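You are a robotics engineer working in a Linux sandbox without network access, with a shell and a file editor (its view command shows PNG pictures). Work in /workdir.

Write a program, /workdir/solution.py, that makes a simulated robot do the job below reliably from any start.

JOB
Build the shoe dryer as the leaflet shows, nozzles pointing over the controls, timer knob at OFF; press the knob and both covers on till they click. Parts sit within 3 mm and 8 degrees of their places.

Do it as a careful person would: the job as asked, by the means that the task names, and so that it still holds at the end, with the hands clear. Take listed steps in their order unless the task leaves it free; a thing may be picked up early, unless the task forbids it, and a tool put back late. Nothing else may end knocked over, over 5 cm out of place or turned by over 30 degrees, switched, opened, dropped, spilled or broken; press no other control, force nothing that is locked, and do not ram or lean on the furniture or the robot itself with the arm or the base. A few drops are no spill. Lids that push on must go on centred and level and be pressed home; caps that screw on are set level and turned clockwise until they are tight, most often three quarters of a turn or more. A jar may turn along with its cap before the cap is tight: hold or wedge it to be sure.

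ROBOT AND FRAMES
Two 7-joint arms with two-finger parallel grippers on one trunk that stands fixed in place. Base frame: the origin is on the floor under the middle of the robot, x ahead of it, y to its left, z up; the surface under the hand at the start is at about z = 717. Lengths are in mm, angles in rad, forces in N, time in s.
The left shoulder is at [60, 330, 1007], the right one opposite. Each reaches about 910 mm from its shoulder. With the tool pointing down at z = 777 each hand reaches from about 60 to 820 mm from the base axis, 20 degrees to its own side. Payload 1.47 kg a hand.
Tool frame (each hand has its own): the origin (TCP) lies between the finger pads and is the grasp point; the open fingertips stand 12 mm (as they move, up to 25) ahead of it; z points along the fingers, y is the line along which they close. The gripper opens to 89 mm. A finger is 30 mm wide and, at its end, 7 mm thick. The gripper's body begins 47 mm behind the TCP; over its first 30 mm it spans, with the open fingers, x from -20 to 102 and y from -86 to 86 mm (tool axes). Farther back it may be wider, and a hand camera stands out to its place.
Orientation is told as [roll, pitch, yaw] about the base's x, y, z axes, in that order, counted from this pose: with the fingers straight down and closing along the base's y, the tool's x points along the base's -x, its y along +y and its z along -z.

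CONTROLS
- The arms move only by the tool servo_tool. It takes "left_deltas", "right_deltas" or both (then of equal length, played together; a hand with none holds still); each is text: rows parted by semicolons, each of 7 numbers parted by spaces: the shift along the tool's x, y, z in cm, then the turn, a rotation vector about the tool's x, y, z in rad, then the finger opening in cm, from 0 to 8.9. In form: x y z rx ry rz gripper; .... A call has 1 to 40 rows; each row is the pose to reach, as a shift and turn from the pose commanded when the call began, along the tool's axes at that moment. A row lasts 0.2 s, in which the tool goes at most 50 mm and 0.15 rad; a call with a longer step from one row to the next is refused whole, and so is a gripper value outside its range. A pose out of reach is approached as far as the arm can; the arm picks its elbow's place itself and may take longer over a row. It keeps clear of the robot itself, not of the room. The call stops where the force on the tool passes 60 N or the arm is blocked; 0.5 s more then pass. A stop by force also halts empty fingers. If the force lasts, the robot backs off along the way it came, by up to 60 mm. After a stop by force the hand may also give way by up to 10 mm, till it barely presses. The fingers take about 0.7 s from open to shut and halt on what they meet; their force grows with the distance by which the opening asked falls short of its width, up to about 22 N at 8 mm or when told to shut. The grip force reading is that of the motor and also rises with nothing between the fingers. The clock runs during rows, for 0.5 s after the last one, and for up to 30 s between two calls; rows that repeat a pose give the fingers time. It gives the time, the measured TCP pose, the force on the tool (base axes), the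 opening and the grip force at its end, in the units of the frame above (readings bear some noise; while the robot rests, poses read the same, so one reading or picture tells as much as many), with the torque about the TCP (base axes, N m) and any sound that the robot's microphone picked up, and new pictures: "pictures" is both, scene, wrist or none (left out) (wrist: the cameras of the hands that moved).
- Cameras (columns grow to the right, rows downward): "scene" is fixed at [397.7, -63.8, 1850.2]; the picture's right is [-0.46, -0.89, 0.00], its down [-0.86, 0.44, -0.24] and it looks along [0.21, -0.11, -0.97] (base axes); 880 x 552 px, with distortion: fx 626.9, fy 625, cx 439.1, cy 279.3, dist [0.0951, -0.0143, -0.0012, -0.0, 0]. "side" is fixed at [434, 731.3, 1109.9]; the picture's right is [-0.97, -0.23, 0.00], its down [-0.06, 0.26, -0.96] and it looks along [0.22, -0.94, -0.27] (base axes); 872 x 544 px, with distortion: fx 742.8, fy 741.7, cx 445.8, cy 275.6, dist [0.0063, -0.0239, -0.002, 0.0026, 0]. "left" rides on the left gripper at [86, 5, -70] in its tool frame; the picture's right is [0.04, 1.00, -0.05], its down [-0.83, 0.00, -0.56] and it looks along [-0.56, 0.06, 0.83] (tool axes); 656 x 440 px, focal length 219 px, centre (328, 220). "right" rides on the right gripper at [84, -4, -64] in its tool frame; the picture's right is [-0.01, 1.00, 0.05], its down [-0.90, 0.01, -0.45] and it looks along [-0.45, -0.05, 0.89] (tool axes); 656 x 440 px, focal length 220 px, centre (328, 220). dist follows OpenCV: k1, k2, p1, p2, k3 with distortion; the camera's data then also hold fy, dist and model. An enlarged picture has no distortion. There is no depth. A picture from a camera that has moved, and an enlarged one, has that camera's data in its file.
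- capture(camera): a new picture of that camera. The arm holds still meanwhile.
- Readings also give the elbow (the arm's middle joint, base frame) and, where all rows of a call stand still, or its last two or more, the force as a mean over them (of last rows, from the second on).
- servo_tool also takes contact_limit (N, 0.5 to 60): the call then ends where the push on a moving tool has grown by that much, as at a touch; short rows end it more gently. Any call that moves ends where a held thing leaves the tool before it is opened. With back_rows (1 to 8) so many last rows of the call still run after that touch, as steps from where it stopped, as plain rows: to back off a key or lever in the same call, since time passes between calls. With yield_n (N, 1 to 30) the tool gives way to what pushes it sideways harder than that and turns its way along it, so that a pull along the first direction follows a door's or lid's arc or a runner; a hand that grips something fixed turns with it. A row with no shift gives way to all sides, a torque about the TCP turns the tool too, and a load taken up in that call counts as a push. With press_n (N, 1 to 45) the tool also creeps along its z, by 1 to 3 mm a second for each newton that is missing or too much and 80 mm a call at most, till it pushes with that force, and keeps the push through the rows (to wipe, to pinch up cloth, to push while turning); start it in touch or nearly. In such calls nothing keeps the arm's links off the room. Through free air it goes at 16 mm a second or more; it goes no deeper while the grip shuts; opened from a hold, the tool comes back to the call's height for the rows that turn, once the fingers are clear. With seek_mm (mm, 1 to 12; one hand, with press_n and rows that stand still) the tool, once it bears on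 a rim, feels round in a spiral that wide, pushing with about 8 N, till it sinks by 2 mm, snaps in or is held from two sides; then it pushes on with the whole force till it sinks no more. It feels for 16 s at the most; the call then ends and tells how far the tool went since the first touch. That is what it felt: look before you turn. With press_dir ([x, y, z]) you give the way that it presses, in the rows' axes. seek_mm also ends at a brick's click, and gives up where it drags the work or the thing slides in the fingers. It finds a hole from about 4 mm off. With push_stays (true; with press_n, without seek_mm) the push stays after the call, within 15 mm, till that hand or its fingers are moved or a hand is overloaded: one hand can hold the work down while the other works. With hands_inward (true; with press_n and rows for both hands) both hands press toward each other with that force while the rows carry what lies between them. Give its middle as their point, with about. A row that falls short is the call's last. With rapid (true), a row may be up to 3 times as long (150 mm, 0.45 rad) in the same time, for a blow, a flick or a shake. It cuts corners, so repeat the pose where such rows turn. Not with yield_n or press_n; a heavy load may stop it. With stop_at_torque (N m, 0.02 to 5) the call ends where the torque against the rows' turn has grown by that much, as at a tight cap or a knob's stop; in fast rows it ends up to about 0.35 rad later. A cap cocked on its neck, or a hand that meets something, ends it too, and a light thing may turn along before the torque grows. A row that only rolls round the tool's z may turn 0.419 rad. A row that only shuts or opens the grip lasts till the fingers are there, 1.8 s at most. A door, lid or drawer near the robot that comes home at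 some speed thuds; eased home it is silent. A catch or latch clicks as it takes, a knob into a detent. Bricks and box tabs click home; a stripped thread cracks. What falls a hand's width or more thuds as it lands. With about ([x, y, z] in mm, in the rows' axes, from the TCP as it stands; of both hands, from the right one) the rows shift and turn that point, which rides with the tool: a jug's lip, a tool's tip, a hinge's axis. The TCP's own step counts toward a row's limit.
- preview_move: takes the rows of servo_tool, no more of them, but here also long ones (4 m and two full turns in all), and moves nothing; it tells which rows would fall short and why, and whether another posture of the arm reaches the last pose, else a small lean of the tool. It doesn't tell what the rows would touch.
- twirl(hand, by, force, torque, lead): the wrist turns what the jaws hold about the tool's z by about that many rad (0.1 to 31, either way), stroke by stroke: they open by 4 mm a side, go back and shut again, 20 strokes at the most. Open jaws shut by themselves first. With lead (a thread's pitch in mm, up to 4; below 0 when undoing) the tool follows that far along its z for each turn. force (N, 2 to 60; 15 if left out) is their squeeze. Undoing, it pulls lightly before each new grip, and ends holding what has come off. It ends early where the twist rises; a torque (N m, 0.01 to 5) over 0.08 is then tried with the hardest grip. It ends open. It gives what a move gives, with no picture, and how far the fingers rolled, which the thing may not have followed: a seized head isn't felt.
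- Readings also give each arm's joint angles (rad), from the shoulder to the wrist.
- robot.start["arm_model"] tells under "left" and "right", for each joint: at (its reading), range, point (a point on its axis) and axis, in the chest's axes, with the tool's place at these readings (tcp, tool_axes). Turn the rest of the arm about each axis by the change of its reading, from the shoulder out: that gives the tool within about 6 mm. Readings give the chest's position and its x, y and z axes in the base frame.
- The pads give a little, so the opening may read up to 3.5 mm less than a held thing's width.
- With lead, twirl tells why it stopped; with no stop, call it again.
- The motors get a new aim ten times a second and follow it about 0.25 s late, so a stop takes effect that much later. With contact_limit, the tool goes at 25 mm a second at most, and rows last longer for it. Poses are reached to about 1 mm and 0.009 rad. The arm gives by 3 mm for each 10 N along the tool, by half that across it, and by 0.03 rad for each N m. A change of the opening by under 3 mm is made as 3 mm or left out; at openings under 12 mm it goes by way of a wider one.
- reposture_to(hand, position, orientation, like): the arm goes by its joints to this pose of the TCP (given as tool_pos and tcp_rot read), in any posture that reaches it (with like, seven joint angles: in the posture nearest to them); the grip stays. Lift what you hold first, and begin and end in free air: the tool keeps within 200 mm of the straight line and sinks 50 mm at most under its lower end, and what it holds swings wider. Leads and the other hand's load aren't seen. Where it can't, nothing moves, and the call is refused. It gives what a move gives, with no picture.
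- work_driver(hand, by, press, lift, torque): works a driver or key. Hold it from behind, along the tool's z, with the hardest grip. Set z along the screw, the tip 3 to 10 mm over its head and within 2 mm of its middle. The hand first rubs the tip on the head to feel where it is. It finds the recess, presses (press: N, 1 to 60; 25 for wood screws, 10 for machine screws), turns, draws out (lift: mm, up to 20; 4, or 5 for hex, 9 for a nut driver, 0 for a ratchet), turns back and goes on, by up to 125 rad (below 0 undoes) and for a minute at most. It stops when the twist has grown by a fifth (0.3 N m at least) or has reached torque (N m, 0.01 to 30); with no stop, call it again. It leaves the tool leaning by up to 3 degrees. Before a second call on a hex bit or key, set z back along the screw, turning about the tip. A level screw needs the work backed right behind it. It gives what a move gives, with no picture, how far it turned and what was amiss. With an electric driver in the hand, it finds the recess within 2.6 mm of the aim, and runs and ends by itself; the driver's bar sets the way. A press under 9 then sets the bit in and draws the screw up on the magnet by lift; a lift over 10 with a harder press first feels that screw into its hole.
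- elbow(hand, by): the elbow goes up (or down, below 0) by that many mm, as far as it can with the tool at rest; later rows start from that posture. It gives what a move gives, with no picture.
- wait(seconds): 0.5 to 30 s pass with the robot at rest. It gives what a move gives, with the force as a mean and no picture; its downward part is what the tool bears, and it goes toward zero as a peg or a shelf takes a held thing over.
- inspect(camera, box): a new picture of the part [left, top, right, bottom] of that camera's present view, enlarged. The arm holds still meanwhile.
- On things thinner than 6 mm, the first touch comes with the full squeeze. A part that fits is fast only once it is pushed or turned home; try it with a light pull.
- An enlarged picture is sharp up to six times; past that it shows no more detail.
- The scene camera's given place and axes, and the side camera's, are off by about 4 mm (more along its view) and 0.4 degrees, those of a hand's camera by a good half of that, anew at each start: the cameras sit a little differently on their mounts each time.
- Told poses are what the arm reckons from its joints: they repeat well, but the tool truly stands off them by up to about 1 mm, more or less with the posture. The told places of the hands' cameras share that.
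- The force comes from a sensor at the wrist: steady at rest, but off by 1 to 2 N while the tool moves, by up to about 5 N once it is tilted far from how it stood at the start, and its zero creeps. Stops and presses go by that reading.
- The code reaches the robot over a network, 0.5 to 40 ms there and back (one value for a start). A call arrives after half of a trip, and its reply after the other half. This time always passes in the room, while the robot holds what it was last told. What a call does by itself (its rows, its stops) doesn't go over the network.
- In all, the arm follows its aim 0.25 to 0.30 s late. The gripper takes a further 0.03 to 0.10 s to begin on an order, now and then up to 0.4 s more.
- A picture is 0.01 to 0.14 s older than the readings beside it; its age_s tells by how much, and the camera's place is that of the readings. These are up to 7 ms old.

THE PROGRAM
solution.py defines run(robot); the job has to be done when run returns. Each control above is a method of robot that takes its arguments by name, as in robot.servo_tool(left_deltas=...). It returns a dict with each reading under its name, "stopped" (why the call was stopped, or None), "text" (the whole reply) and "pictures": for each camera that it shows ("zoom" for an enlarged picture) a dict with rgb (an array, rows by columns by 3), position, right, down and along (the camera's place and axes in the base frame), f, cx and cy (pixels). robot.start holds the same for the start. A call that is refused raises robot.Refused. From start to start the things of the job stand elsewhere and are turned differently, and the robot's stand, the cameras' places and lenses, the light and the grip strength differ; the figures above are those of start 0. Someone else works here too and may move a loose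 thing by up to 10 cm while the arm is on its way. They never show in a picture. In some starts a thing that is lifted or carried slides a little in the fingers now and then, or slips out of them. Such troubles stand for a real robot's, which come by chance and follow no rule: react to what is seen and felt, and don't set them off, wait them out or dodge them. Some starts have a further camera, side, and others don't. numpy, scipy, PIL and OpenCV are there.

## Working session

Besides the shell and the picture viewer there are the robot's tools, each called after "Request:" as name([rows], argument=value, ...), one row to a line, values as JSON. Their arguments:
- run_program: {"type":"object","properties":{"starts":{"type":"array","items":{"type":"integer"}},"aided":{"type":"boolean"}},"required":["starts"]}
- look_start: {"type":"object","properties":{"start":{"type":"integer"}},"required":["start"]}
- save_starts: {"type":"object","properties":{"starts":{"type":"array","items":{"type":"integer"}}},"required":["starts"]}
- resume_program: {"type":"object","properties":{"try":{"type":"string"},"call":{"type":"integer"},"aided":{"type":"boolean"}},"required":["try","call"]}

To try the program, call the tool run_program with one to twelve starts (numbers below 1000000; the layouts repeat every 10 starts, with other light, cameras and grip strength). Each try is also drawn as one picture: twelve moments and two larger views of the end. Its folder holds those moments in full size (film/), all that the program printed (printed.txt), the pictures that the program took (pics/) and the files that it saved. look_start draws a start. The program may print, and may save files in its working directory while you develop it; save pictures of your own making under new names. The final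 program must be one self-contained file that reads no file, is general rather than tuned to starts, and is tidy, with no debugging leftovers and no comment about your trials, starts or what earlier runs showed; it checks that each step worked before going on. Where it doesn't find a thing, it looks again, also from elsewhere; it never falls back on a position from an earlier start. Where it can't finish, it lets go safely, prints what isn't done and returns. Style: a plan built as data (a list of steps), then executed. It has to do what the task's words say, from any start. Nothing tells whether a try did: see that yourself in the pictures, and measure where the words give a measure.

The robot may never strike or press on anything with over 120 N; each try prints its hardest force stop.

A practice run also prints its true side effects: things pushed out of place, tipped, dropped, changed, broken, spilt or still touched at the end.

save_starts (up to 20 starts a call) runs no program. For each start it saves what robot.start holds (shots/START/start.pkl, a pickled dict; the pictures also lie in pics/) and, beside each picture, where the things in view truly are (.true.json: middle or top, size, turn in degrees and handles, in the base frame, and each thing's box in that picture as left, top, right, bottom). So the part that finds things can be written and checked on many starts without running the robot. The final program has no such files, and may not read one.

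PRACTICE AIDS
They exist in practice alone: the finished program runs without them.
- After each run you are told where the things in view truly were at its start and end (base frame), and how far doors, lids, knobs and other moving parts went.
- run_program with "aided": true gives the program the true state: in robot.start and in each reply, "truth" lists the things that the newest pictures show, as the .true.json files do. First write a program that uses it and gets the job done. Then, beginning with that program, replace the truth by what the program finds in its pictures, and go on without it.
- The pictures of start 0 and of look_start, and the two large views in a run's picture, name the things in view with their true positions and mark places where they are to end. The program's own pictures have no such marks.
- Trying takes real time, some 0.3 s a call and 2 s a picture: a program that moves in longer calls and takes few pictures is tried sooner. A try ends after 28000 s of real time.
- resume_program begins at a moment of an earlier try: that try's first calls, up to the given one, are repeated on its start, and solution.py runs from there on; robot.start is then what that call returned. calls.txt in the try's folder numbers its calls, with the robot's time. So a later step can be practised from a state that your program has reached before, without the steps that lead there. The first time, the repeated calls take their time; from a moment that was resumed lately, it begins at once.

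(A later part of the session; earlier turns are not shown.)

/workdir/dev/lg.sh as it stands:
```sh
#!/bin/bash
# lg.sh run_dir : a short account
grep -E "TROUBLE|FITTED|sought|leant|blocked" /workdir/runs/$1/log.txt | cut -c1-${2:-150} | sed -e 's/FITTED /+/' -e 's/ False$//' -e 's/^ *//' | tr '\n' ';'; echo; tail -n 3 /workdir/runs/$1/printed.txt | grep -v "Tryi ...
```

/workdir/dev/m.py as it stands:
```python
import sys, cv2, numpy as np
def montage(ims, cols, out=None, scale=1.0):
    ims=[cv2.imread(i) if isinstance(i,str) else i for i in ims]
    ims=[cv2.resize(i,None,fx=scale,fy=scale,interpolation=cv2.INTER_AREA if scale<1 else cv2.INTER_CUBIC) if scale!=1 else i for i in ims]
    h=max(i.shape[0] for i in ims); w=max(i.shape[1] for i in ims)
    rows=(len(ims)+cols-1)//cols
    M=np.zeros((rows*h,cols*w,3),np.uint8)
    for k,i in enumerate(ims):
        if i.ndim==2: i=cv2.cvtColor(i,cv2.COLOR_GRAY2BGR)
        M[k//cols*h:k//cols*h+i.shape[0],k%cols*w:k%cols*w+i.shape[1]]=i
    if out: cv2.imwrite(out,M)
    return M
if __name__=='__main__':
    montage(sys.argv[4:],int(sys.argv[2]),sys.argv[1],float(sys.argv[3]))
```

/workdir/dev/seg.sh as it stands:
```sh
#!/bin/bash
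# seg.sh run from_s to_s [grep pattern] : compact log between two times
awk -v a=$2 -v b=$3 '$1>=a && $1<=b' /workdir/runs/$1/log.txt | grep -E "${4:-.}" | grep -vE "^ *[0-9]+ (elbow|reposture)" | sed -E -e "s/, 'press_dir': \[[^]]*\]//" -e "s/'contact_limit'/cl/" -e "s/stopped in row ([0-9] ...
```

```bash
cd /workdir; cat src/e_arm.py src/i_steps.py
```

```text
# ======================================================================================
# The hand and the arm
# ======================================================================================

PAD_HALF_WIDTH, PAD_LENGTH = 15.0, 38.0
WIDE_OPEN = 88.0
ROW_SHIFT, ROW_TURN, MOST_ROWS = 36.0, 0.13, 40
GIVE = np.array([[0.53, 0, 0.3], [0, 0.6, 0], [0.3, 0, 0.88]])    # of the outstretched arm, in mm per N; x is outward


def fingertips(opening):
    """How far the fingertips stand ahead of the TCP; they swing on links 55 mm long."""
    return np.sqrt(55.0 ** 2 - (np.asarray(opening) / 2 - 9.0) ** 2) - 30.0


def finger_balls(opening):
    """Rows of x, y, z, radius that fill the fingers and their links, in the tool frame."""
    half, tip = opening / 2, fingertips(opening)
    balls = [(x, half + 3.3, tip - back, 3.3) for x in np.linspace(-12.3, 12.3, 6) for back in (3.2, 8, 14, 21, 28, 35)]
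    balls += [(x, half + 8, tip - back, 5) for x in (-3.5, 3.5) for back in (13, 20, 27, 34)]
    balls += [(x, half + 9.5, tip - 44, 8.5) for x in (-9, 0, 9)]
    balls += [(x, half / 2 + 14, tip - 57, 9) for x in (-8, 8)]
    balls += [(0, half + 22, tip - 58, 11), (0, 44 + 0.37 * opening, -37 - 0.3 * opening, 11)]
    return np.vstack([balls, np.array(balls) * [1, -1, 1, 1]])


PALM_BALLS = np.array([(x, y, -59, 14) for x in (-9, 9) for y in (-38, -19, 0, 19, 38)]
                      + [(0, y, -80, 27) for y in (-26, 0, 26)] + [(0, y, -110, 32) for y in (-20, 20)]
                      + [(-33, 0, z, 26) for z in (-92, -106)]
                      + [(0, 0, -145, 42), (0, 0, -180, 44), (0, 0, -215, 50), (0, 0, -255, 54)], float)


def hand_screen(opening):
    """The hand as its own camera sees it."""
    half, tip = opening / 2, fingertips(opening)
    solids = [box((-22, -51, -150), (22, 51, -46))]
    for side in (1, -1):
        for x, inner, outer, back, front in [(16.3, -0.3, 7.3, 40, -0.8), (9, 6, 14, 39, 7), (18, 0, 19, 52, 36),
                                             (12, 10, 43, 76, 44), (17, -10, 18, 76, 48)]:
            solids.append(box((-x, side * (half + inner), tip - back), (x, side * (half + outer), tip - front)))
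    return Shape(solids, spacing=0)


def lean_and_yaw(R):
    lean = swing(-Z, R[:, 2])
    return lean, heading((rot(-lean) @ R @ TOOL_DOWN)[:, 0])


def between(A, B, shares, extra_yaw=0.0):
    """Tool poses on the straight way from A to B; lean and yaw change evenly."""
    (lean_a, yaw_a), (lean_b, yaw_b) = lean_and_yaw(A[:3, :3]), lean_and_yaw(B[:3, :3])
    t = np.asarray(shares, float)[:, None]
    poses = np.tile(np.eye(4), (len(t), 1, 1))
    poses[:, :3, 3] = A[:3, 3] + t * (B[:3, 3] - A[:3, 3])
    yaws = yaw_a + t * (wrap(yaw_b - yaw_a) + extra_yaw)
    poses[:, :3, :3] = rot(lean_a + t * (lean_b - lean_a)) @ rot(yaws * Z) @ TOOL_DOWN
    return poses


def stroke(A, B, shift=ROW_SHIFT, turn=ROW_TURN, extra_yaw=0.0):
    """Poses from A (left out) to B in steps no longer than these, shorter at both ends."""
    probe = between(A, B, np.linspace(0, 1, 9), extra_yaw)
    distance, angle = 8 * np.max([gap(p, q) for p, q in zip(probe, probe[1:])], 0)
    count = int(np.ceil(max(distance / shift, angle / turn, 1e-6)))
    steps = np.r_[0.5, np.ones(count - 1), 0.5]
    return between(A, B, np.cumsum(steps) / count, extra_yaw)


class Arm:
    """One arm: what it can reach, the room it takes, and the calls that move it."""

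    def __init__(self, robot, side):
        self.robot, self.side = robot, side
        model = robot.start["arm_model"][side]
        points, axes = np.array(model["point"]), unit(model["axis"])
        tool_z = np.array(model["tool_axes"])[2]
        self.shoulder = points[1] + robot.start["chest position"]
        self.upper_arm, self.forearm = length(points[3] - points[1]), length(points[5] - points[3])
        self.forearm_kink = np.arccos(abs(axes[4] @ unit(points[5] - points[3])))
        self.tool_length = (model["tcp"] - points[5]) @ tool_z
        self.wrist_offset = length(np.cross(model["tcp"] - points[5], tool_z))
        self.swivel_sense, self.roll_sense = np.sign(axes[0] @ Z), np.sign(axes[6] @ Z)
        self.clicked, self.load, self.load_pose = False, None, None
        self.note(robot.start)
        self.aim, self.asked_opening = self.pose, WIDE_OPEN
        self.lens = View(robot.start["pictures"][side])
        self.mount = inv(self.pose) @ self.lens.told
        self.correction, self.palette = np.eye(4), None
        camera = apply(self.mount, [0, 0, -13])
        bracket = [(*(camera + t * ([28, 0, -125] - camera)), 11) for t in (0.35, 0.55, 0.75)]
        self.palm = np.vstack([PALM_BALLS, [(*camera, 25)], bracket])
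        outward = np.sign(self.shoulder[1])
        self.home = pose(self.shoulder + [240, 0, 10], rot(Z * (np.pi - 1.2 * outward)) @ TOOL_DOWN)

    def note(self, reply):
        side = self.side
        turn = Rotation.from_euler("xyz", reply[f"{side}_tcp_rot"]).as_matrix()
        self.pose = pose(reply[f"{side}_tool_pos"], turn @ TOOL_DOWN)
        self.opening = reply[f"{side}_opening"]
        self.force = np.array(reply[f"{side}_wrist_force"])
        self.joints = np.array(reply[f"{side}_joint angles"])
        self.elbow, self.time = np.array(reply[f"{side}_elbow"]), reply["time"]  #DEV
        self.clicked |= bool(re.search("heard:.*(snap|click)", reply["text"]))
        if self.load:
            self.load.pose = self.pose @ self.load_pose

    def hold(self, thing):
        """From now on the thing rides with the tool."""
        self.load, self.load_pose = thing, inv(self.pose) @ thing.pose

    # ---- reach

    def at_ease(self, azimuth):
        """An easy pose, high up and half stretched out this way."""
        return pose(self.shoulder + 420 * rot(Z * azimuth)[:, 0], rot(Z * (np.pi + azimuth)) @ TOOL_DOWN)

    def posture(self, poses):
        """The elbow-up posture for each tool pose."""
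        x, z, tcp = poses[:, :3, 0], poses[:, :3, 2], poses[:, :3, 3]
        flange = tcp - self.tool_length * z
        outward = unit((flange - self.shoulder) * [1, 1, 0])
        forearm = unit(outward - 0.3 * Z)
        full = self.upper_arm + self.forearm
        for _ in range(4):
            offset = unit(forearm - z * np.sum(forearm * z, 1, keepdims=True))
            wrist = flange - self.wrist_offset * offset
            line = wrist - self.shoulder
            span = np.clip(length(line), 100, full - 1)
            rise = np.arctan2(line[:, 2], length(line[:, :2]))
            slope = rise - np.arccos((span ** 2 + self.forearm ** 2 - self.upper_arm ** 2) / (2 * span * self.forearm))
            outward = unit(line * [1, 1, 0])
            forearm = outward * np.cos(slope - self.forearm_kink)[:, None] + Z * np.sin(slope - self.forearm_kink)[:, None]
        elbow = wrist - self.forearm * (outward * np.cos(slope)[:, None] + Z * np.sin(slope)[:, None])
        hinge = np.cross(offset, z)
        return {"wrist": wrist, "elbow": elbow, "hinge": hinge, "slack": full - length(line),
                "bend": np.arccos(np.clip(np.sum(forearm * z, 1), -1, 1)),
                "twist": np.arccos(np.clip(np.sum(hinge * np.cross(Z, outward), 1), -1, 1)),
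                "roll": np.arctan2(np.sum(x * hinge, 1), np.sum(x * offset, 1))}

    def strain(self, poses, leeway=0.0):
        """How awkward each pose is for the arm: 0 if easy, infinite if out of reach."""
        p = self.posture(poses)
        roll = np.abs(p["roll"])
        able = ((p["slack"] > 10 - 6 * leeway) & (p["slack"] < 420) & (roll < 2.5 + 0.2 * leeway)
                & (p["bend"] > np.maximum(0.3, 0.36 * p["twist"]) - 0.2 * leeway) & (p["bend"] < 2.3)
                & (p["twist"] < 1.7 + 0.3 * leeway))
        cost = (np.clip((45 - p["slack"]) / 35, 0, 1) ** 2 + np.clip((roll - 1.8) / 0.9, 0, 1) ** 2
                + np.clip((0.6 - p["bend"]) / 0.3, 0, 1) ** 2 + 0.3 * np.clip(p["twist"] - 0.7, 0, 1))
        return np.where(able, cost, np.inf)

    def balls(self, poses, openings):
        """Centres (pose by ball) and radii of balls that fill the hand, the forearm and the elbow."""
        sizes, which = np.unique(np.broadcast_to(openings, len(poses)), return_inverse=True)
        own = np.array([np.vstack([finger_balls(size), self.palm]) for size in sizes])[which]
        hand = np.einsum("nij,nbj->nbi", poses[:, :3, :3], own[..., :3]) + poses[:, None, :3, 3]
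        p = self.posture(poses)
        arm = [p["wrist"] + t * (p["elbow"] - p["wrist"]) + aside * p["hinge"]
               for t, aside in [(0, -35), (0, 35), (0.2, -35), (0.2, 35), (0.4, 0), (0.6, 0), (0.8, 0), (1, 0)]]
        return np.hstack([hand, np.stack(arm, 1)]), np.r_[own[0, :, 3], 52, 52, 52, 52, 60, 65, 75, 125]

    # ---- moving

    def follow(self, poses, opening=None, **options):
        """Runs the tool through these poses. Gives the reason if the call was stopped."""
        if opening is not None:
            self.asked_opening = float(np.clip(opening, 0, WIDE_OPEN))
        if np.any(np.array(gap(self.aim, poses[0])) > (48, 0.145)):
            poses = [*stroke(self.aim, poses[0]), *poses[1:]]
        for first in range(0, len(poses), MOST_ROWS):
            batch = poses[first:first + MOST_ROWS]
            steps = inv(self.aim) @ np.array(batch)
            rows = np.column_stack([steps[:, :3, 3] / 10, rotvec(steps[:, :3, :3]), [self.asked_opening / 10] * len(steps)])
            text = "; ".join(" ".join(f"{value:.4f}" for value in row) for row in rows)
            reply = self.robot.servo_tool(**{f"{self.side}_deltas": text}, **options)
            self.note(reply)
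            log_move(self, batch, options, reply)  #DEV
            distance, angle = gap(batch[-1], self.pose)
            outward = rot(Z * heading(self.pose[:3, 3] - self.shoulder))
            given = outward @ GIVE @ outward.T @ self.force
            if "press_n" in options:
                self.aim = shifted(self.pose, -given)
            else:
                self.aim = self.pose if reply["stopped"] or distance > 3 + length(given) or angle > 0.05 else batch[-1]
            if self.load and ("left the tool" in str(reply["stopped"]) or self.opening < self.asked_opening + 1.5):
                self.load.pose, self.load = None, None
                raise Trouble("the part slipped out of the fingers")
            if reply["stopped"] or ((distance > 10 or angle > 0.08) and "press_n" not in options):
                return reply["stopped"] or "the tool fell short"
        return None

    def glide(self, target, step=ROW_SHIFT, opening=None, **options):
        return self.follow(stroke(self.aim, target, step), opening, **options)

    def settle_at(self, target):
        """Goes to a pose close by and takes up the error that is left at the foot of the load."""
        for _ in range(3):
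            aim = target @ inv(self.pose) @ self.aim
            self.follow([*stroke(self.aim, aim, 15, 0.06), aim])
            if length((self.pose - target)[:2] @ self.load_pose[:, 3]) < 0.6:
                break

    def push_down(self, force, slant=0.0, **options):
        """An arm that is aimed straight down also shoves outward as it gives; a slant inward makes up for that."""
        way = (unit(slant * unit((self.shoulder - self.aim[:3, 3]) * [1, 1, 0]) - Z) @ self.aim[:3, :3]).tolist()
        return self.follow([self.aim] * 4, press_n=force, press_dir=way, **options)

    def set_opening(self, opening):
        self.follow([self.aim], opening)

    def go_home_first(self):
        """Unwinds the wrist where it stands at the start, and goes to the resting pose."""
        unwound = pose(self.pose[:3, 3], rot(Z * (np.pi + heading(self.pose[:3, 3] - self.shoulder))) @ TOOL_DOWN)
        short_way = wrap(lean_and_yaw(unwound[:3, :3])[1] - lean_and_yaw(self.pose[:3, :3])[1])
        laps = np.round((-self.roll_sense * self.joints[6] - short_way) / (2 * np.pi))
        self.follow(stroke(self.aim, unwound, extra_yaw=2 * np.pi * laps), 30)
        self.cruise(stroke(unwound, self.home))

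    def cruise(self, poses, opening=None):
        """Follows a way through free air in short stages, so that the elbow never swings far out."""
        hinges = self.posture(np.array([self.aim, *poses]))["hinge"]
        swung = np.cumsum(np.maximum(length(np.diff(hinges, axis=0)), 0.05))
        for stage in np.split(np.array(poses), np.flatnonzero(np.diff(swung // 0.31)) + 1):
            self.straighten()
            if stop := self.follow(stage, opening):
                return stop
        return self.straighten()

    def straighten(self):
        """Brings the elbow back into the upright plane through the wrist, where the third joint reads zero."""
        if abs(self.joints[2]) < 0.18:
            return
        before = self.joints, self.pose, self.elbow_drift  #DEV
        like = self.joints.copy()
        like[0], like[2] = self.swivel_sense * heading(self.posture(self.pose[None])["wrist"][0] - self.shoulder), 0
        angles = Rotation.from_matrix(self.aim[:3, :3] @ TOOL_DOWN).as_euler("xyz")
        with contextlib.suppress(self.robot.Refused):
            self.note(self.robot.reposture_to(hand=self.side, position=self.aim[:3, 3].tolist(), orientation=angles.tolist(),
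                                              like=(like + 0.3 * (like - self.joints)).tolist()))
        log('reposture', self.side, before[0][2], self.joints[2], before[2], self.elbow_drift, gap(before[1], self.pose)[0], np.abs(self.joints - before[0]).max(), 't=%.1f' % self.time)  #DEV

    @property  #DEV
    def elbow_drift(self): return length(self.posture(self.pose[None])["elbow"][0] - self.elbow)  #DEV
  #DEV
    # ---- seeing

    def photo(self, points=None, margin=8.0):
        """A picture of the hand's camera, enlarged on these points if any."""
        self.lens.told = self.pose @ self.mount
        self.lens.correct(self.correction)
        picture = take_picture(self.robot, self.side, self.lens, points, margin)
        return Photo(picture, self.correction, [(hand_screen(self.opening), self.pose)], palette=self.palette)


def take_picture(robot, camera, lens, points=None, margin=0.0):
    if points is None:
        return robot.capture(camera=camera)["pictures"][camera]
    pixels = lens.project(points)
    border = margin * lens.f / max(lens.local(points)[:, 2].mean(), 30)
    low = np.clip(pixels.min(0) - border, 0, lens.size)
    high = np.clip(pixels.max(0) + border, 0, lens.size)
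    if (high - low).min() < 8 or ((high - low) / lens.size).max() > 0.85:
        return take_picture(robot, camera, lens)
    half = np.maximum(high - low, lens.size / 6) / 2
    middle = np.clip((low + high) / 2, half, lens.size - half)
    return robot.inspect(camera=camera, box=[int(v) for v in np.r_[middle - half, middle + half]])["pictures"]["zoom"]


# ======================================================================================
# The leaflet's steps
# ======================================================================================

@dataclass(eq=False)
class Step:
    picture: int            # the leaflet's number; steps of one picture may be done in any order
    part: str
    place: tuple            # of the part's foot, in the base's frame
    depth: float            # how far it goes into or over what takes it
    clicks: bool = False
    thing: Thing = None     # the part that sits there

    @property
    def done(self):
        return self.thing is not None and self.thing.fitted

    def seat(self, base):
        return base.pose @ pose(np.multiply(self.place, base.kind.scale))


def leaflet_steps():
    tubes = list(zip(["long tube", "long tube", "short tube", "short tube"], SPIGOTS))
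    lowest_first = [tubes[k] for k in (2, 3, 1, 0)]
    return [
        Step(2, "cedar block", (*POCKET, -POCKET_DEPTH), POCKET_DEPTH),
        Step(2, "fan wheel", (*WELL, -WELL_DEPTH), WELL_DEPTH),
        Step(3, "air filter", (*WELL, -FILTER_PLUG), FILTER_PLUG),
        Step(4, "timer knob", (*SHAFT, 0), 10, clicks=True),
        Step(4, "cedar cover", (*POCKET, 0), 13, clicks=True),
        Step(4, "intake cover", (*WELL, 0), 12, clicks=True),
        *(Step(5, "drip cup", (*at, 0), SPIGOT_HEIGHT) for at in (SPIGOTS[k] for k in (2, 1, 3, 0))),
        *(Step(6, name, (*at, CUP_FLOOR), SPIGOT_HEIGHT - CUP_FLOOR) for name, at in lowest_first),
        *(Step(7, "nozzle", (*at, CUP_FLOOR + TUBE_LENGTH[name] - NOZZLE_PLUG), NOZZLE_PLUG) for name, at in lowest_first),
    ]


def due_steps(steps):
    """The open steps of the first picture that has any."""
    first = min(step.picture for step in steps if not step.done)
    return [step for step in steps if step.picture == first and not step.done]
```

```bash
cd /workdir; cat src/c_kit.py src/z_dev.py; dev/lg.sh 022_start107; dev/lg.sh 022_start102
```

```text
# ======================================================================================
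# The kit. Sizes are those of a kit of scale 1; the scale is measured on the dryer's base.
# A part's origin is the middle of its foot; the base's is the middle of its top face,
# with x along the row of spigots and y from the controls toward the spigots.
# ======================================================================================

BASE_SIZE, BASE_HEIGHT = np.array([289.1, 144.4]), 45.7
BOARD_THICKNESS = 8.0
SPIGOTS = [(k * 71.35, 35.8) for k in (-1.5, -0.5, 0.5, 1.5)]
SPIGOT_HEIGHT, HOLDER_HEIGHT = 24.1, 14.8
WELL, POCKET, SHAFT = (0.0, -36.6), (86.65, -36.55), (-86.7, -36.55)
WELL_WIDTH, WELL_DEPTH, POCKET_DEPTH = 44.4, 30.2, 9.2
CUP_FLOOR, FILTER_PLUG, NOZZLE_PLUG = 2.9, 2.6, 15.7
TUBE_LENGTH = {"short tube": 76.7, "long tube": 134.6}
BALL = unit([v for v in itertools.product((-1, 0, 1), repeat=3) if any(v)])


def rounded(width, depth, z, corner):
    return oblong(width, depth, z, corner, per_corner=3)


def spigot(width, depth, height, x=0.0, y=0.0):
    steps = [(0, 0), (0, height - 3.4), (2.8, height)]
    return loft([oblong(width - less, depth - less, z, 0, x, y) for less, z in steps])


def lathed(profile, at=(0, 0), bored=False):
    return loft([circle(diameter, z, *at) for diameter, z in profile], bored)


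def base_form():
    body = loft([oblong(*BASE_SIZE, z, 11.7, per_corner=8) for z in (-42.4, -0.1)]
                + [circle(WELL_WIDTH, z, *WELL) for z in (0, -WELL_DEPTH)])
    shaft = lathed([(5.6, 0), (5.6, 8), (3.6, 10)], SHAFT)
    spindle = lathed([(5, -WELL_DEPTH), (5, -12), (3, -10)], WELL)
    marks = [(oblong(15.3, 9.5, SPIGOT_HEIGHT + 0.1, 0, *at), -1) for at in SPIGOTS]
    marks.append((oblong(35.7, 24.1, 0, 0, *POCKET), -1))
    return [body, shaft, spindle] + [spigot(23.3, 17.4, SPIGOT_HEIGHT, *at) for at in SPIGOTS], marks


def fan_form():
    wheel = lathed([(40.5, 0), (40.5, 1.9), (13.6, 1.9), (13.6, 26), (5.4, 26), (5.4, 0)], bored=True)
    blades = [loft([apply(spin(k * np.pi / 6), oblong(11.2, 1.1, z, 0, 13.6, 3.84)) for z in (1.9, 12.5)])
              for k in range(12)]
    return [wheel] + blades, []


def cedar_form():
    steps = [(1.4, 0), (0, 1.9), (0, 20.5), (3.5, 22.2)]
    return [loft([oblong(34.5 - less, 23 - less, z) for less, z in steps])], []


def filter_form():
    body = lathed([(41, 0), (43.5, FILTER_PLUG), (48.2, FILTER_PLUG), (48.2, 13.2), (45.8, 14.4)])
    return [body], [(circle(40.5, 14.4), 1)]


def knob_form():
    body = lathed([(6, 9), (6, 0), (30.6, 0), (30.6, 10.9), (28.9, 16.4), (27.4, 17.3)])
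    return [body], [(oblong(2.6, 11.6, 17.7, 0, 0, 7.7), 1)]


def intake_form():
    body = lathed([(49, 12.5), (49, 0), (54.9, 0), (54.9, 16.3), (53.3, 17.4)])
    rings = [(circle(11.54 + 10.58 * k + 2.64 * side, 17.5), -side) for k in range(4) for side in (-1, 1)]
    return [body], rings


def lid_form():
    steps = [(35.3, 23.8, 13), (35.3, 23.8, 0), (41.3, 29.8, 0), (41.3, 29.8, 16.4), (40.2, 28.7, 17)]
    return [loft([oblong(*step) for step in steps])], [(oblong(2.4, 19.35, 17.1, 0, 6.75 * k), -1) for k in range(-2, 3)]


def cup_form():
    wall = [circle(*step) for step in [(53.9, 0), (53.9, 12.5), (48.9, 12.5), (48.9, CUP_FLOOR)]]
    hole = [oblong(24 + more, 18.2 + more, z, 0.05, per_corner=8) for more, z in [(0, CUP_FLOOR), (2.4, 0)]]
    return [loft(wall + hole, bored=True)], []


def tube_form(height):
    steps = [(28.9, 23, 0, 2.6), (28.9, 23, height, 2.6), (24, 18.2, height, 0.05), (24, 18.2, 0, 0.05)]
    bores = [(oblong(24, 18.2, height), -1), (oblong(24, 18.2, 0)[::-1], -1)]
    return [loft([rounded(*step) for step in steps], bored=True)], bores


def nozzle_form():
    neck = [(20.5, 14.6, 0, 0.05), (23.3, 17.5, 2.9, 0.05), (23.3, 17.5, NOZZLE_PLUG, 0.05),
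            (25.9, 20.2, NOZZLE_PLUG, 1), (28.9, 23.2, 18, 3.4), (28.9, 23.2, 34.5, 3.4)]
    head = [(14.8, 6, 47), (17.2, -14.2, 63.9), (17.5, -33.7, 65.6), (14, -34.2, 71.1), (12.1, -46.4, 73.8)]
    points = np.vstack([[side * x, y, z] + 1.9 * BALL for x, y, z in head for side in (1, -1)])
    slits = [(oblong(3.15, 8.2, 75.3, 0, 5.78 * k, -44.1), -1) for k in (-1.5, -0.5, 0.5, 1.5)]
    return [topped([rounded(*step) for step in neck], points)], slits


def holder_form():
    steps = [(40.3, 34.2, 0), (40.3, 34.2, HOLDER_HEIGHT), (24.1, 18.2, HOLDER_HEIGHT), (24.1, 18.2, 0)]
    return [loft([oblong(*step) for step in steps], bored=True)], []


@dataclass
class Grip:
    """Two parallel faces to pinch: the closing axis, their distance, and their extent along the other two axes."""
    axis: np.ndarray
    width: float
    across: tuple
    height: tuple


@dataclass(eq=False)
class Kind:
    name: str
    colour: str
    form: tuple
    turns: int                                  # like positions in a full turn about z
    usual: list                                 # own directions that commonly point down
    unusual: list = field(default_factory=list)
    grips: list = field(default_factory=list)
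    is_round: bool = False                      # gripped alike from all sides

    def scaled(self, scale):
        solids, marks = self.form
        self.scale = scale
        self.shape = Shape([(v * scale, f) for v, f in solids], [(r * scale, s) for r, s in marks],
                           spacing=2.5 if self.name == "base" else 1.6)
        self.rests = [self._rest(down) for down in self.usual + self.unusual]
        return self

    def _rest(self, down):
        """The pose, on the plane z = 0 and centred on the origin, of lying with about this side down."""
        shape, down = self.shape, unit(down)
        if abs(down).max() < 1:
            facets = ConvexHull(shape.corners - shape.weight_at).equations
            feet = -facets[:, 3:] * facets[:, :3]
            stable = facets[(feet @ facets[:, :3].T + facets[:, 3]).max(1) < 0.01, :3]
            down = stable[np.argmax(stable @ down)]
        return self.grounded(rot(swing(down, -Z)))

    def lies_as_usual(self, T):
        return any(rest[2, :3] @ T[2, :3] > 0.8 for rest in self.rests[:len(self.usual)])

    def grounded(self, rotation):
        T = pose(rotation=rotation)
        return shifted(T, -np.r_[apply(T, self.shape.middle)[:2], apply(T, self.shape.corners)[:, 2].min()])


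def tube_kind(name):
    top = TUBE_LENGTH[name]
    spans = [(top - 24, top), (top - 44, top - 20), (20, 44), (0, 24)]
    grips = [grip for span in spans for grip in (Grip(X, 28.9, (-9, 9), span), Grip(Y, 23, (-12, 12), span))]
    grips += [Grip(Z, top, (-13.5, 13.5), (-10.5, 10.5))] if name == "short tube" else []
    return Kind(name, "grey", tube_form(top), 2, [-Z], [X, Y], grips)


def make_kinds(scale):
    kinds = [
        Kind("base", "white", base_form(), 1, [-Z]),
        Kind("drip cup", "blue", cup_form(), 2, [-Z], [Z, X, Y], [Grip(X, 53.9, (0, 0), (0, 12.5))], True),
        Kind("air filter", "green", filter_form(), 24, [-Z], [Z, Y], [Grip(X, 48.2, (0, 0), (2.6, 13.2))], True),
        Kind("nozzle", "red", nozzle_form(), 1, [-Z, (0, -0.87, -0.5), (1, 0, -0.1), (-1, 0, -0.1)],
             [(0, 0.64, 0.77)],
             [Grip(X, 38.6, (-33.7, -14.2), (64.7, 64.7)), Grip(X, 28.9, (-8, 8), (18, 34.5)),
              Grip(Y, 23.2, (-11, 11), (18, 34.5))]),
        Kind("fan wheel", "red", fan_form(), 12, [-Z], [(0, 0.7, 0.7), (0, 1, 0.1)],
             [Grip(X, 13.6, (0, 0), (13.5, 26)), Grip(X, 40.5, (0, 0), (0, 6))], True),
        Kind("intake cover", "grey", intake_form(), 24, [-Z], [Z, Y], [Grip(X, 54.9, (0, 0), (0, 16.3))], True),
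        Kind("cedar cover", "grey", lid_form(), 2, [-Z], [Z, X, Y],
             [Grip(X, 41.3, (-14, 14), (0, 16.4)), Grip(Y, 29.8, (-20, 20), (0, 16.4))]),
        tube_kind("long tube"),
        tube_kind("short tube"),
        Kind("cedar block", "red", cedar_form(), 2, [-Z], [X, Y],
             [Grip(X, 34.5, (-11, 11), (2, 20.5)), Grip(Y, 23, (-17, 17), (2, 20.5))]),
        Kind("timer knob", "black", knob_form(), 1, [-Z], [Z, Y], [Grip(X, 30.6, (0, 0), (0, 14.5))], True),
        Kind("holder", "wood", holder_form(), 2, [-Z]),
        Kind("peg", "wood", ([spigot(22, 16.2, 13.5)], []), 2, [-Z]),
    ]
    return {kind.name: kind.scaled(scale) for kind in kinds}


@dataclass(eq=False)
class Thing:
    kind: Kind
    pose: np.ndarray = None     # None while its place is not known
    fitted: bool = False
    checks: int = 0             # how often it was checked in its seat since it was put there
    clicked: bool = False
    fetches: int = 0            # how often it was to be brought into the open ahead of its turn

    @property
    def middle(self):
        return apply(self.pose, self.kind.shape.middle)

    @property
    def body(self):
        return self.kind.shape, self.pose

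    @property
    def corners(self):
        return apply(self.pose, self.kind.shape.corners)


import pickle, time, os, sys
np.set_printoptions(precision=2, suppress=True, linewidth=220)
T0 = time.time()
LOGFILE = 'log.txt'
def log(*a):
    line = '%4d ' % (time.time() - T0) + ' '.join('%.2f' % v if isinstance(v, (float, np.floating)) else str(v) for v in a)
    if LOGFILE is None: print(line)
    else:
        with open(LOGFILE, 'a') as f: print(line, file=f)
def log_move(arm, batch, options, reply):
    E = inv(batch[-1]) @ arm.pose
    extra = [l for l in reply['text'].splitlines() if not l.startswith(('left_', 'right_', 'chest', 'time', 'stopped', 'left joints', 'right joints', 'truth'))]
    log('   #%s' % getattr(arm.robot, '_n', '?'), 't=%.0f' % reply['time'], arm.side[0], len(batch), {k: (np.round(v, 2).tolist()) for k, v in options.items()} or '', 'at', arm.pose[:3, 3].round(1), 'err', (arm.pose[:3, 3] - batch[-1][:3, 3]).round(1), '%.3f' % gap(batch[-1], arm.pose)[1],
        'o', arm.opening, 'F', arm.force, 'elb %d' % length(arm.posture(arm.pose[None])['elbow'][0] - arm.elbow), reply['stopped'] or '', extra or '')
def pk(picture):
    p = dict(picture); p['rgb'] = cv2.imencode('.png', p['rgb'])[1]; return p
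def show(T):
    return '%s yaw %.1f tilt %.1f' % (T[:3, 3].round(1), np.degrees(heading(T[:, 0])), np.degrees(np.arccos(np.clip(T[2, 2], -1, 1))))
def draw(ph, items, scale=1, others=()):
    im = cv2.resize(ph.rgb[..., ::-1], None, fx=scale, fy=scale, interpolation=cv2.INTER_AREA).copy()
    for shape, T in items:
        idx, tr = ph.lines_of(shape, T, others)
        for q, t in zip((ph.project(apply(T, shape.points[idx])) + 0.5) * scale - 0.5, tr):
            cv2.circle(im, tuple(np.round(q * 16).astype(int)), 12, (0, 255, 0) if t > 0.5 else (0, 255, 255), -1, cv2.LINE_AA, 4)
    return im
NSNAP = [0]
def snap(name, photos, items, others=()):
    if LOGFILE is None: return
    os.makedirs('ov', exist_ok=True)
    for ph in photos:
        NSNAP[0] += 1
        cv2.imwrite('ov/%03d_%s.jpg' % (NSNAP[0], name.replace(' ', '_')), draw(ph, items, 1, others))
    return NSNAP[0]

import gzip, json
def cfg():
    try: return json.load(open('/workdir/dev/cfg.json'))
    except Exception: return {}
class Counting:
    def __init__(s, r): s._r, s._n, s.start, s.Refused, s.truth = r, 0, r.start, r.Refused, None
    def __getattr__(s, name):
        f = getattr(s._r, name)
        def call(**k):
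            s._n += 1; reply = f(**k)
            if reply.get('truth') is not None: s.truth = reply['truth']
            return reply
        return call
class Pk(pickle.Pickler):
    def persistent_id(s, o):
        if isinstance(o, Counting): return ('robot',)
        if isinstance(o, Kind): return ('kind', o.name, float(o.scale))
        if isinstance(o, type) and globals().get(o.__name__) is o and o.__module__ == Pk.__module__: return ('class', o.__name__)
        if isinstance(o, dict) and o and all(isinstance(k, int) for k in o) and all(isinstance(v, np.ndarray) and v.ndim == 3 for v in o.values()): return ('empty',)
        if isinstance(o, np.ndarray) and o.dtype == np.uint8 and o.ndim == 3: return ('png', cv2.imencode('.png', o)[1].tobytes())
def keep(name, *what):
    if LOGFILE is None: return
    os.makedirs('ck', exist_ok=True)
    with open('ck/%s.pkl' % name, 'wb') as f: Pk(f).dump(what)
def fetch(path, robot=None):
    kinds = {}
    class U(pickle.Unpickler):
        def persistent_load(s, p):
            if p[0] == 'robot': return robot
            if p[0] == 'class': return globals()[p[1]]
            if p[0] == 'empty': return {}
            if p[0] == 'png': return cv2.imdecode(np.frombuffer(p[1], np.uint8), 1)
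            if not kinds: kinds.update(make_kinds(p[2]))
            return kinds[p[1]]
    r = U(open(path, 'rb')).load()
    if isinstance(r[0], Worker): r[0].__dict__.setdefault('trying', []); r[0].bench.__dict__.setdefault('mishaps', [])
    return r
def checkpoint(worker, turn):
    n = worker.eyes.robot._n
    log('==== turn', turn, 'call', n, 'done', sum(s.done for s in worker.steps), 'missing', [t.kind.name for t in worker.bench.things if t.pose is None])
    keep('%04d' % n, worker)
    c = cfg()
    if turn >= c.get('turns', 999) or os.path.exists('/workdir/dev/STOP'): raise Trouble('dev stop')
def resumed(robot):
    if robot.start['time'] < 5: return False
    c = cfg(); robot._n = c['call']
    worker, = fetch('/workdir/runs/%s/ck/%04d.pkl' % (c['try'], c['call']), robot)
    for s, new in zip(worker.steps, leaflet_steps()): s.place, s.depth = new.place, new.depth
    worker.__dict__.setdefault("stumped", True)
    for arm in worker.bench.arms: arm.clicked = False; arm.note(robot.start)
    try: (globals().get('experiment') or execute)(worker, worker.steps)
    except Trouble as t: print('end', t)
    print([s.part for s in worker.steps if not s.done])
    return True
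def tell_move(m):
    ln = lambda S: np.degrees(np.arccos(-(S.pose @ m.grasp)[2, 2].clip(-1, 1)))
    log('MOVE', m.thing.kind.name, m.arm.side, 'cost', m.cost, 'lean %d>%d' % (ln(m.source), ln(m.target)), 'w', m.width, 'open', np.round(m.openings), 'tips', apply(m.grasp, Z * fingertips(m.width)).round(1), 'from', show(m.source.pose), 'to', 'seat' if m.target.step else 'holder' if m.target.host else 'board', show(m.target.pose), 'short', m.target.short)
TRUE_NAME = {'nozzle': 'toe nozzle', 'long tube': 'long air tube', 'short tube': 'short air tube'}
def vs_truth(arm, kind, T):
    truth = getattr(arm.robot, 'truth', None) or []
    if isinstance(truth, dict): truth = truth.get('things') or [t for v in truth.values() for t in (v['things'] if isinstance(v, dict) else v)]
    mid = apply(T, kind.shape.middle)
    same = [t for t in truth if t['name'] == TRUE_NAME.get(kind.name, kind.name) and 'centre' in t]
    if not same: return ''
    t = min(same, key=lambda t: length(mid - t['centre']))
    return 'TRUE off %s yaw %s tilt %s' % ((mid - t['centre']).round(1), t.get('yaw'), t.get('tilt'))
239 +cedar block;279 +fan wheel;323 +air filter;399 TROUBLE the timer knob is not home;414 TROUBLE the timer knob sits askew;443 TROUBLE the base is not where it was seen;494 TROUBLE the base is not in sight;528 TROUBLE the right hand did not get there: stopped in row 3 (right hand): the force on the tool passed its limit at 62 N (the readings are from af;576 TROUBLE the base is not in sight;607 TROUBLE the base is not where it was seen;699 TROUBLE the base is not in sight;727 TROUBLE the fingers met something on their way to the timer knob;758 TROUBLE the base is not in sight;
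Not fitted: timer knob, cedar cover, intake cover, drip cup, drip cup, drip cup, drip cup, short tube, short tube, long tube, long tube, nozzle, nozzle, nozzle, nozzle.
216 +cedar block;264 +fan wheel;304 +air filter;372    #245 t=304 l 4 {'press_n': 39, 'press_dir': [-0.5, 0.03, 0.87]} at [748.6  40.2 810.3] err [ 5.3 -2.2 27.2] 0.003 o 0.00 F [-1.4  0.8  3.6] el;377 +timer knob True;438 +cedar cover True;494 +intake cover True;541 +drip cup;575 TROUBLE the part slipped out of the fingers;616 TROUBLE the base is not where it was seen;782 TROUBLE the drip cup does not go into its seat;903 TROUBLE the drip cup does not go into its seat;1023 TROUBLE the drip cup does not go into its seat;1119 TROUBLE the drip cup does not go into its seat;1204 TROUBLE the drip cup does not go into its seat;1307 TROUBLE the drip cup does not go into its seat;1399 TROUBLE the drip cup does not go into its seat;1479 TROUBLE the drip cup does not go into its seat;
Not fitted: drip cup, drip cup, drip cup, short tube, short tube, long tube, long tube, nozzle, nozzle, nozzle, nozzle.
```

```bash
cd /workdir; dev/seg.sh 022_start107 323 500 . 260
```

```text
 323 seat base 0.96 1161.94 0.10 [ 0.02 -0.21 0. ] [-0.06 0.04 -0.01] 22
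 323 misfit air filter 0.97 583.68 [0.26 0.29 0.09] [0.05 0. 0. ] 23 
 323 FITTED air filter False
 324 #200 r 6 at [ 496.9 -351.9 926.7] err [-0.5 0.1 0.1] 0.001 o 30.00 F [ 0.6 -0.3 0.2] elb 0 
 326 #201 r 6 at [ 315.1 -332.1 1010.2] err [-0.2 -0.4 0.2] 0.005 o 30.00 F [ 0.7 -0.2 0.1] elb 9 
 326 #202 r 1 at [ 300.7 -329.6 1017.1] err [0.6 0.4 0.1] 0.002 o 30.00 F [ 0.5 -0.3 0.1] elb 10 
 328 base 0.94 [ 0.02 0.01 -0. ] 0.02
 331 review air filter True 0.95 304.96 [ 0.34 0.21 -0. ]
 331 review fan wheel True 0.00 0.00 [0. 0. 0.]
 332 ==== turn 3 call 208 done 3 missing ['peg', 'peg']
 333 MOVE timer knob right cost 3.28 lean 0>0 w 31.53 open [48. 41.] tips [0. 0. 2.9] from [ 655.6 -117.4 735.4] yaw 26.2 tilt 0.1 to seat [ 712.7 -295.4 782.5] yaw -122.4 tilt 0.0 short 0
 334 #209 r 6 at [ 451.3 -239.4 929.2] err [0.8 0.6 0.7] 0.004 o 47.40 F [ 0.6 -0.4 0.5] elb 8 
 335 #210 r 6 at [ 614.5 -142.6 832.6] err [-0.1 -0.7 0.5] 0.004 o 47.40 F [ 0.7 -0.2 0.1] elb 22 
 337 #212 r 2 at [ 655.4 -118.3 807.5] err [-0.2 -1. -0.4] 0.002 o 47.40 F [ 0.6 -0.2 0.1] elb 5 
 338 close timer knob 0.97 141.88 0.58 [-0.08 -0.21 -0.44] [ 655.6 -117.6 735. ] yaw 26.4 tilt 0.2 27 
 338 MOVE timer knob right cost 3.28 lean 0>0 w 31.53 open [48. 41.] tips [0. 0. 2.9] from [ 655.6 -117.4 735.4] yaw 26.2 tilt 0.1 to seat [ 712.7 -295.4 782.5] yaw -122.4 tilt 0.0 short 0
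 339 #214 r 2 at [ 655.8 -117.2 797.7] err [ 0.3 0.3 -0.3] 0.001 o 47.40 F [ 0.6 -0.4 0.2] elb 5 
 341 #215 r 10 {cl: 5} at [ 655.3 -117.5 764.2] err [0.1 0.3 0.9] 0.004 o 47.40 F [ 0.7 -0.2 0.2] elb 6 
 343 #216 r 1 at [ 655.3 -117.5 764.1] err [0.1 0.3 0.8] 0.004 o 31.40 F [ 0.4 -0.3 0.2] elb 6 
 346 #217 r 7 {cl: 20} at [ 655.5 -117.6 793.8] err [0.3 0.2 0.5] 0.004 o 31.40 F [ 0.8 -0.3 -0.1] elb 6 
 347 in hand timer knob 0.97 132.11 0.51 [ 0.11 -0.13 2. ] [-0.13 0.23 0.09] 28 
 349 #219 r 6 at [ 629.6 -150.6 843.3] err [ 0.5 -0. 0. ] 0.003 o 31.40 F [ 0.6 -0.2 -0.1] elb 0 
 351 #220 r 6 at [ 645.7 -200.8 843.6] err [-0.1 0.1 0.3] 0.002 o 31.40 F [ 0.6 -0.2 0. ] elb 16 
 353 #221 r 6 at [ 662.5 -251.4 843.5] err [ 0.1 -0.1 0.2] 0.002 o 31.40 F [ 0.7 -0.1 -0.1] elb 37 
 356 #223 r 6 at [ 678.1 -297. 843.5] err [0.4 0.4 0.2] 0.004 o 31.40 F [ 0.7 -0.1 0. ] elb 25 
 358 #225 r 2 at [ 712.9 -295.5 837.8] err [0.3 0.1 0.7] 0.003 o 31.40 F [ 0.7 -0.2 0.2] elb 2 
 360 seat base 0.93 970.42 0.11 [-0.31 -0.21 -0.27] [-0.06 0.02 -0.01] 29
 360 in hand timer knob 0.96 247.25 0.41 [-0.41 0.67 -3.15] [-0.89 -0. -1.58] 30 
 361 #229 r 3 at [ 712.1 -295.6 822.8] err [-0.4 0.3 0.6] 0.007 o 31.10 F [ 0.7 -0.1 -0.1] elb 3 
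 362 #230 r 3 at [ 713.2 -296. 822.7] err [0.1 0.2 0.3] 0.006 o 31.10 F [ 0.7 -0.1 -0.2] elb 3 
 368 #231 r 9 {cl: 6} at [ 713.1 -295.8 809.6] err [-0. 0.4 2.8] 0.006 o 31.10 F [-1.2 -0.4 3.3] elb 3 
 368 lowered 14.06 0.96
 374 #232 r 1 at [ 713.2 -295.4 807.5] err [0.1 0.8 0.7] 0.006 o 40.70 F [1.2 0.9 2.1] elb 3 
 377 #233 r 6 at [ 712.8 -297.1 852.2] err [ 0.1 -0. 0.4] 0.006 o 40.70 F [ 0.5 -0.2 -0.1] elb 3 
 378 seat base 0.93 1161.42 0.11 [ 0.14 -0.19 -0.19] [-0.13 -0.01 0.01] 31
 379 misfit timer knob 0.95 284.76 [0.41 0.05 2.17] [-0.27 -0.26 8.47] 32 
 380 #237 r 2 at [ 713. -295.6 851.9] err [-0.2 -0.2 0.3] 0.003 o 0.00 F [ 0.8 -0.4 0. ] elb 2 
 381 #238 r 4 {cl: 3} at [ 713.1 -295.5 836.5] err [-0.1 -0.1 -0.1] 0.003 o 0.00 F [ 0.6 -0.2 0. ] elb 3 
 384 #239 r 10 {cl: 3} at [ 713.3 -295.6 827. ] err [ 0.1 -0.2 12.4] 0.002 o 0.00 F [ 0.4 -0.2 0.8] elb 2 STOP7 touch
 388 #240 r 4 {'press_n': 16} at [ 713.6 -295.5 826.8] err [ 0.3 0.1 -0.2] 0.011 o 0.00 F [-2.6 -0.7 15.9] elb 3 
 393 #241 r 4 {'press_n': 26} at [ 713.2 -295.5 825.5] err [ 3. -0.2 11.9] 0.006 o 0.00 F [-5.7 -0.6 26. ] elb 3 ['heard: snap']
 396 #242 r 4 at [ 713.7 -295.6 831.2] err [ 0.5 -0.2 -0.4] 0.017 o 0.00 F [ 0.5 -0.2 -0.1] elb 3 
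 397 #243 r 5 at [ 714.6 -295.5 871.5] err [ 1.4 -0.1 -0.1] 0.017 o 0.00 F [ 0.6 -0.1 -0.1] elb 3 
 399 seat base 0.95 1289.33 0.10 [ 0.04 -0.24 -0.3 ] [-0.11 -0.01 -0.01] 33
 399 misfit timer knob 0.96 284.04 [ 0.16 -0.07 1. ] [-0.08 -0.02 8.72] 34 
 399 TROUBLE the timer knob is not home
 401 #247 r 6 at [ 573.6 -307.6 924.3] err [ 2.4 -0.3 2.7] 0.020 o 30.00 F [ 0.5 -0.1 0.2] elb 3 
 402 #248 r 6 at [ 415.6 -320.1 975.7] err [-0.7 0.2 -0.4] 0.008 o 30.00 F [ 0.7 -0.1 0.1] elb 3 
 403 #249 r 5 at [ 299.9 -330.8 1015.8] err [-0.2 -0.8 -1.2] 0.006 o 30.00 F [ 0.5 -0.2 -0.2] elb 25 
 405 base 0.94 [ 0.07 0.02 -0. ] 0.02
 407 review timer knob False 0.95 141.78 [-0.12 0.34 -0. ]
 409 ==== turn 4 call 254 done 3 missing ['peg', 'peg']
 410 #255 r 6 at [ 472. -313. 950.2] err [ 0.2 0.3 -0.3] 0.009 o 0.00 F [0.6 0. 0.1] elb 0 
 411 #256 r 6 at [ 659. -294.1 878.1] err [-0.1 1. 0.1] 0.006 o 0.00 F [ 0.7 -0.1 0.1] elb 1 
 412 #257 r 1 at [ 674.6 -293.4 871.6] err [-0.1 0.2 -0.3] 0.007 o 0.00 F [ 0.5 -0.2 -0.2] elb 0 
 413 seat base 0.95 1612.80 0.08 [-0.01 -0.19 -0.27] [-0.1 -0.01 -0. ] 37
 414 misfit timer knob 0.98 274.99 [-0.66 0.14 0.66] [-2.13 -0.74 8.55] 38 
 414 TROUBLE the timer knob sits askew
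 415 #261 r 6 at [ 502.9 -309.9 938.1] err [-0.1 0.4 -0.3] 0.003 o 30.00 F [0.8 0. 0.1] elb 1 
 416 #262 r 6 at [ 315.2 -328.7 1010.2] err [-0.5 -0.2 -0.8] 0.005 o 30.00 F [ 0.4 -0.2 -0.1] elb 14 
 417 #263 r 1 at [ 299.5 -330.7 1016. ] err [-0.6 -0.7 -1. ] 0.008 o 30.00 F [ 0.6 -0.2 0.1] elb 20 
 419 base 0.94 [ 0.07 0.02 -0. ] 0.01
 420 ==== turn 5 call 267 done 3 missing ['peg', 'peg']
 421 MOVE timer knob right cost 3.27 lean 2>0 w 31.53 open [48. 41.] tips [0. 0. 2.9] from [ 712.1 -295.3 783.2] yaw -113.9 tilt 2.2 to seat [ 712.7 -295.4 782.5] yaw -122.4 tilt 0.0 short 0
 422 #268 r 6 at [ 475.9 -315. 948.7] err [ 0.3 0.5 -0. ] 0.006 o 48.10 F [0.6 0. 0.1] elb 1 
 423 #269 r 6 at [ 666.8 -299.6 874.8] err [-0.2 0.1 0.5] 0.002 o 48.10 F [ 0.4 -0.2 -0.1] elb 0 
 424 #270 r 2 at [ 714.6 -295.3 856.2] err [-0.3 0.5 0.5] 0.006 o 48.10 F [ 0.4 -0.1 -0.1] elb 3 
 425 close timer knob 0.98 141.54 0.57 [ 0.92 -0.24 0.12] [ 713. -295.5 783.3] yaw -113.7 tilt 0.5 40 
 425 MOVE timer knob right cost 3.27 lean 2>0 w 31.53 open [48. 41.] tips [0. 0. 2.9] from [ 712.1 -295.3 783.2] yaw -113.9 tilt 2.2 to seat [ 712.7 -295.4 782.5] yaw -122.4 tilt 0.0 short 0
 426 #272 r 2 at [ 713.6 -294.2 845.2] err [ 0. 1.5 -0.6] 0.007 o 48.10 F [0.5 0. 0.1] elb 3 
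 427 #273 r 10 {cl: 5} at [ 713.3 -295.5 810.9] err [ 0.1 1.5 -0.6] 0.006 o 48.10 F [ 0.6 -0.1 0.1] elb 3 
 430 #274 r 1 at [ 713.3 -295.7 811.2] err [ 0.1 1.3 -0.3] 0.006 o 31.40 F [ 0.4 -0.6 0.5] elb 3 
 437 #275 r 7 {cl: 20} at [ 713.4 -296.3 841.1] err [ 0.2 0.7 -0.4] 0.009 o 31.40 F [ 0.5 -1.6 -7.6] elb 3 
 438 in hand timer knob 0.93 124.76 0.61 [-0.19 -0.77 2.13] [3.6 1.27 1.65] 41 
 442 #277 r 3 at [ 714.3 -292.8 836.9] err [ 0.4 1.8 -0.3] 0.014 o 31.40 F [ 1.2 1. -6.8] elb 7 
 443 seat base 0.24 1286.52 0.32 [-0.88 2.34 2.36] [ 0.84 -0.26 -0.91] 42
 443 TROUBLE the base is not where it was seen
 452 #280 r 6 at [ 663. -226.3 840.2] err [-0.4 1.4 0.1] 0.009 o 31.10 F [ 0.1 -0.2 -7. ] elb 0 
 459 #281 r 6 at [ 614.4 -154.2 814.8] err [ 1.6 6.5 12.2] 0.016 o 31.10 F [-5.3 2.3 11.5] elb 10 
 462 #282 r 14 {cl: 4} at [ 614.2 -154.3 815.2] err [-0.2 -0.1 49.9] 0.008 o 31.10 F [-1.2 -0.8 -3.2] elb 10 STOP3 touch
 466 #283 r 1 at [ 614.7 -154.7 816.9] err [ 0.5 -0.4 1.7] 0.002 o 40.70 F [ 0.5 -0.2 0.1] elb 10 
 467 #284 r 6 at [ 613.8 -151.1 859.8] err [ 0.4 0. -0.3] 0.013 o 40.70 F [ 0.5 -0.2 0.2] elb 10 
 468 #285 r 6 at [ 456.4 -241.3 936.5] err [-0.4 -0.7 -2. ] 0.014 o 30.00 F [ 1. -0.2 -0.2] elb 5 
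 469 #286 r 6 at [ 299.2 -330.9 1012.8] err [-0.9 -0.9 -4.2] 0.013 o 29.60 F [ 0.7 -0.1 -0.2] elb 31 
 494 TROUBLE the base is not in sight
 494 ==== turn 6 call 292 done 3 missing ['peg', 'peg']
 494 MOVE timer knob right cost 3.20 lean 0>0 w 31.53 open [48. 41.] tips [0. 0. 2.9] from [ 614.2 -155.8 785.6] yaw -76.9 tilt 0.5 to seat [ 712.7 -295.4 782.5] yaw -122.4 tilt 0.0 short 0
```

```bash
cd /workdir; ls runs/022_start107/ov | sed -n 25,42p; python3 dev/m.py v/a.png 3 0.8 runs/022_start107/ov/0{27,28,30,32,34,38}_*.jpg
```

```text
025_review.jpg
026_review.jpg
027_close.jpg
028_hand.jpg
029_seat.jpg
030_hand.jpg
031_seat.jpg
032_fitted.jpg
033_seat.jpg
034_fitted.jpg
035_review.jpg
036_review.jpg
037_seat.jpg
038_fitted.jpg
039_review.jpg
040_close.jpg
041_hand.jpg
042_seat.jpg
```

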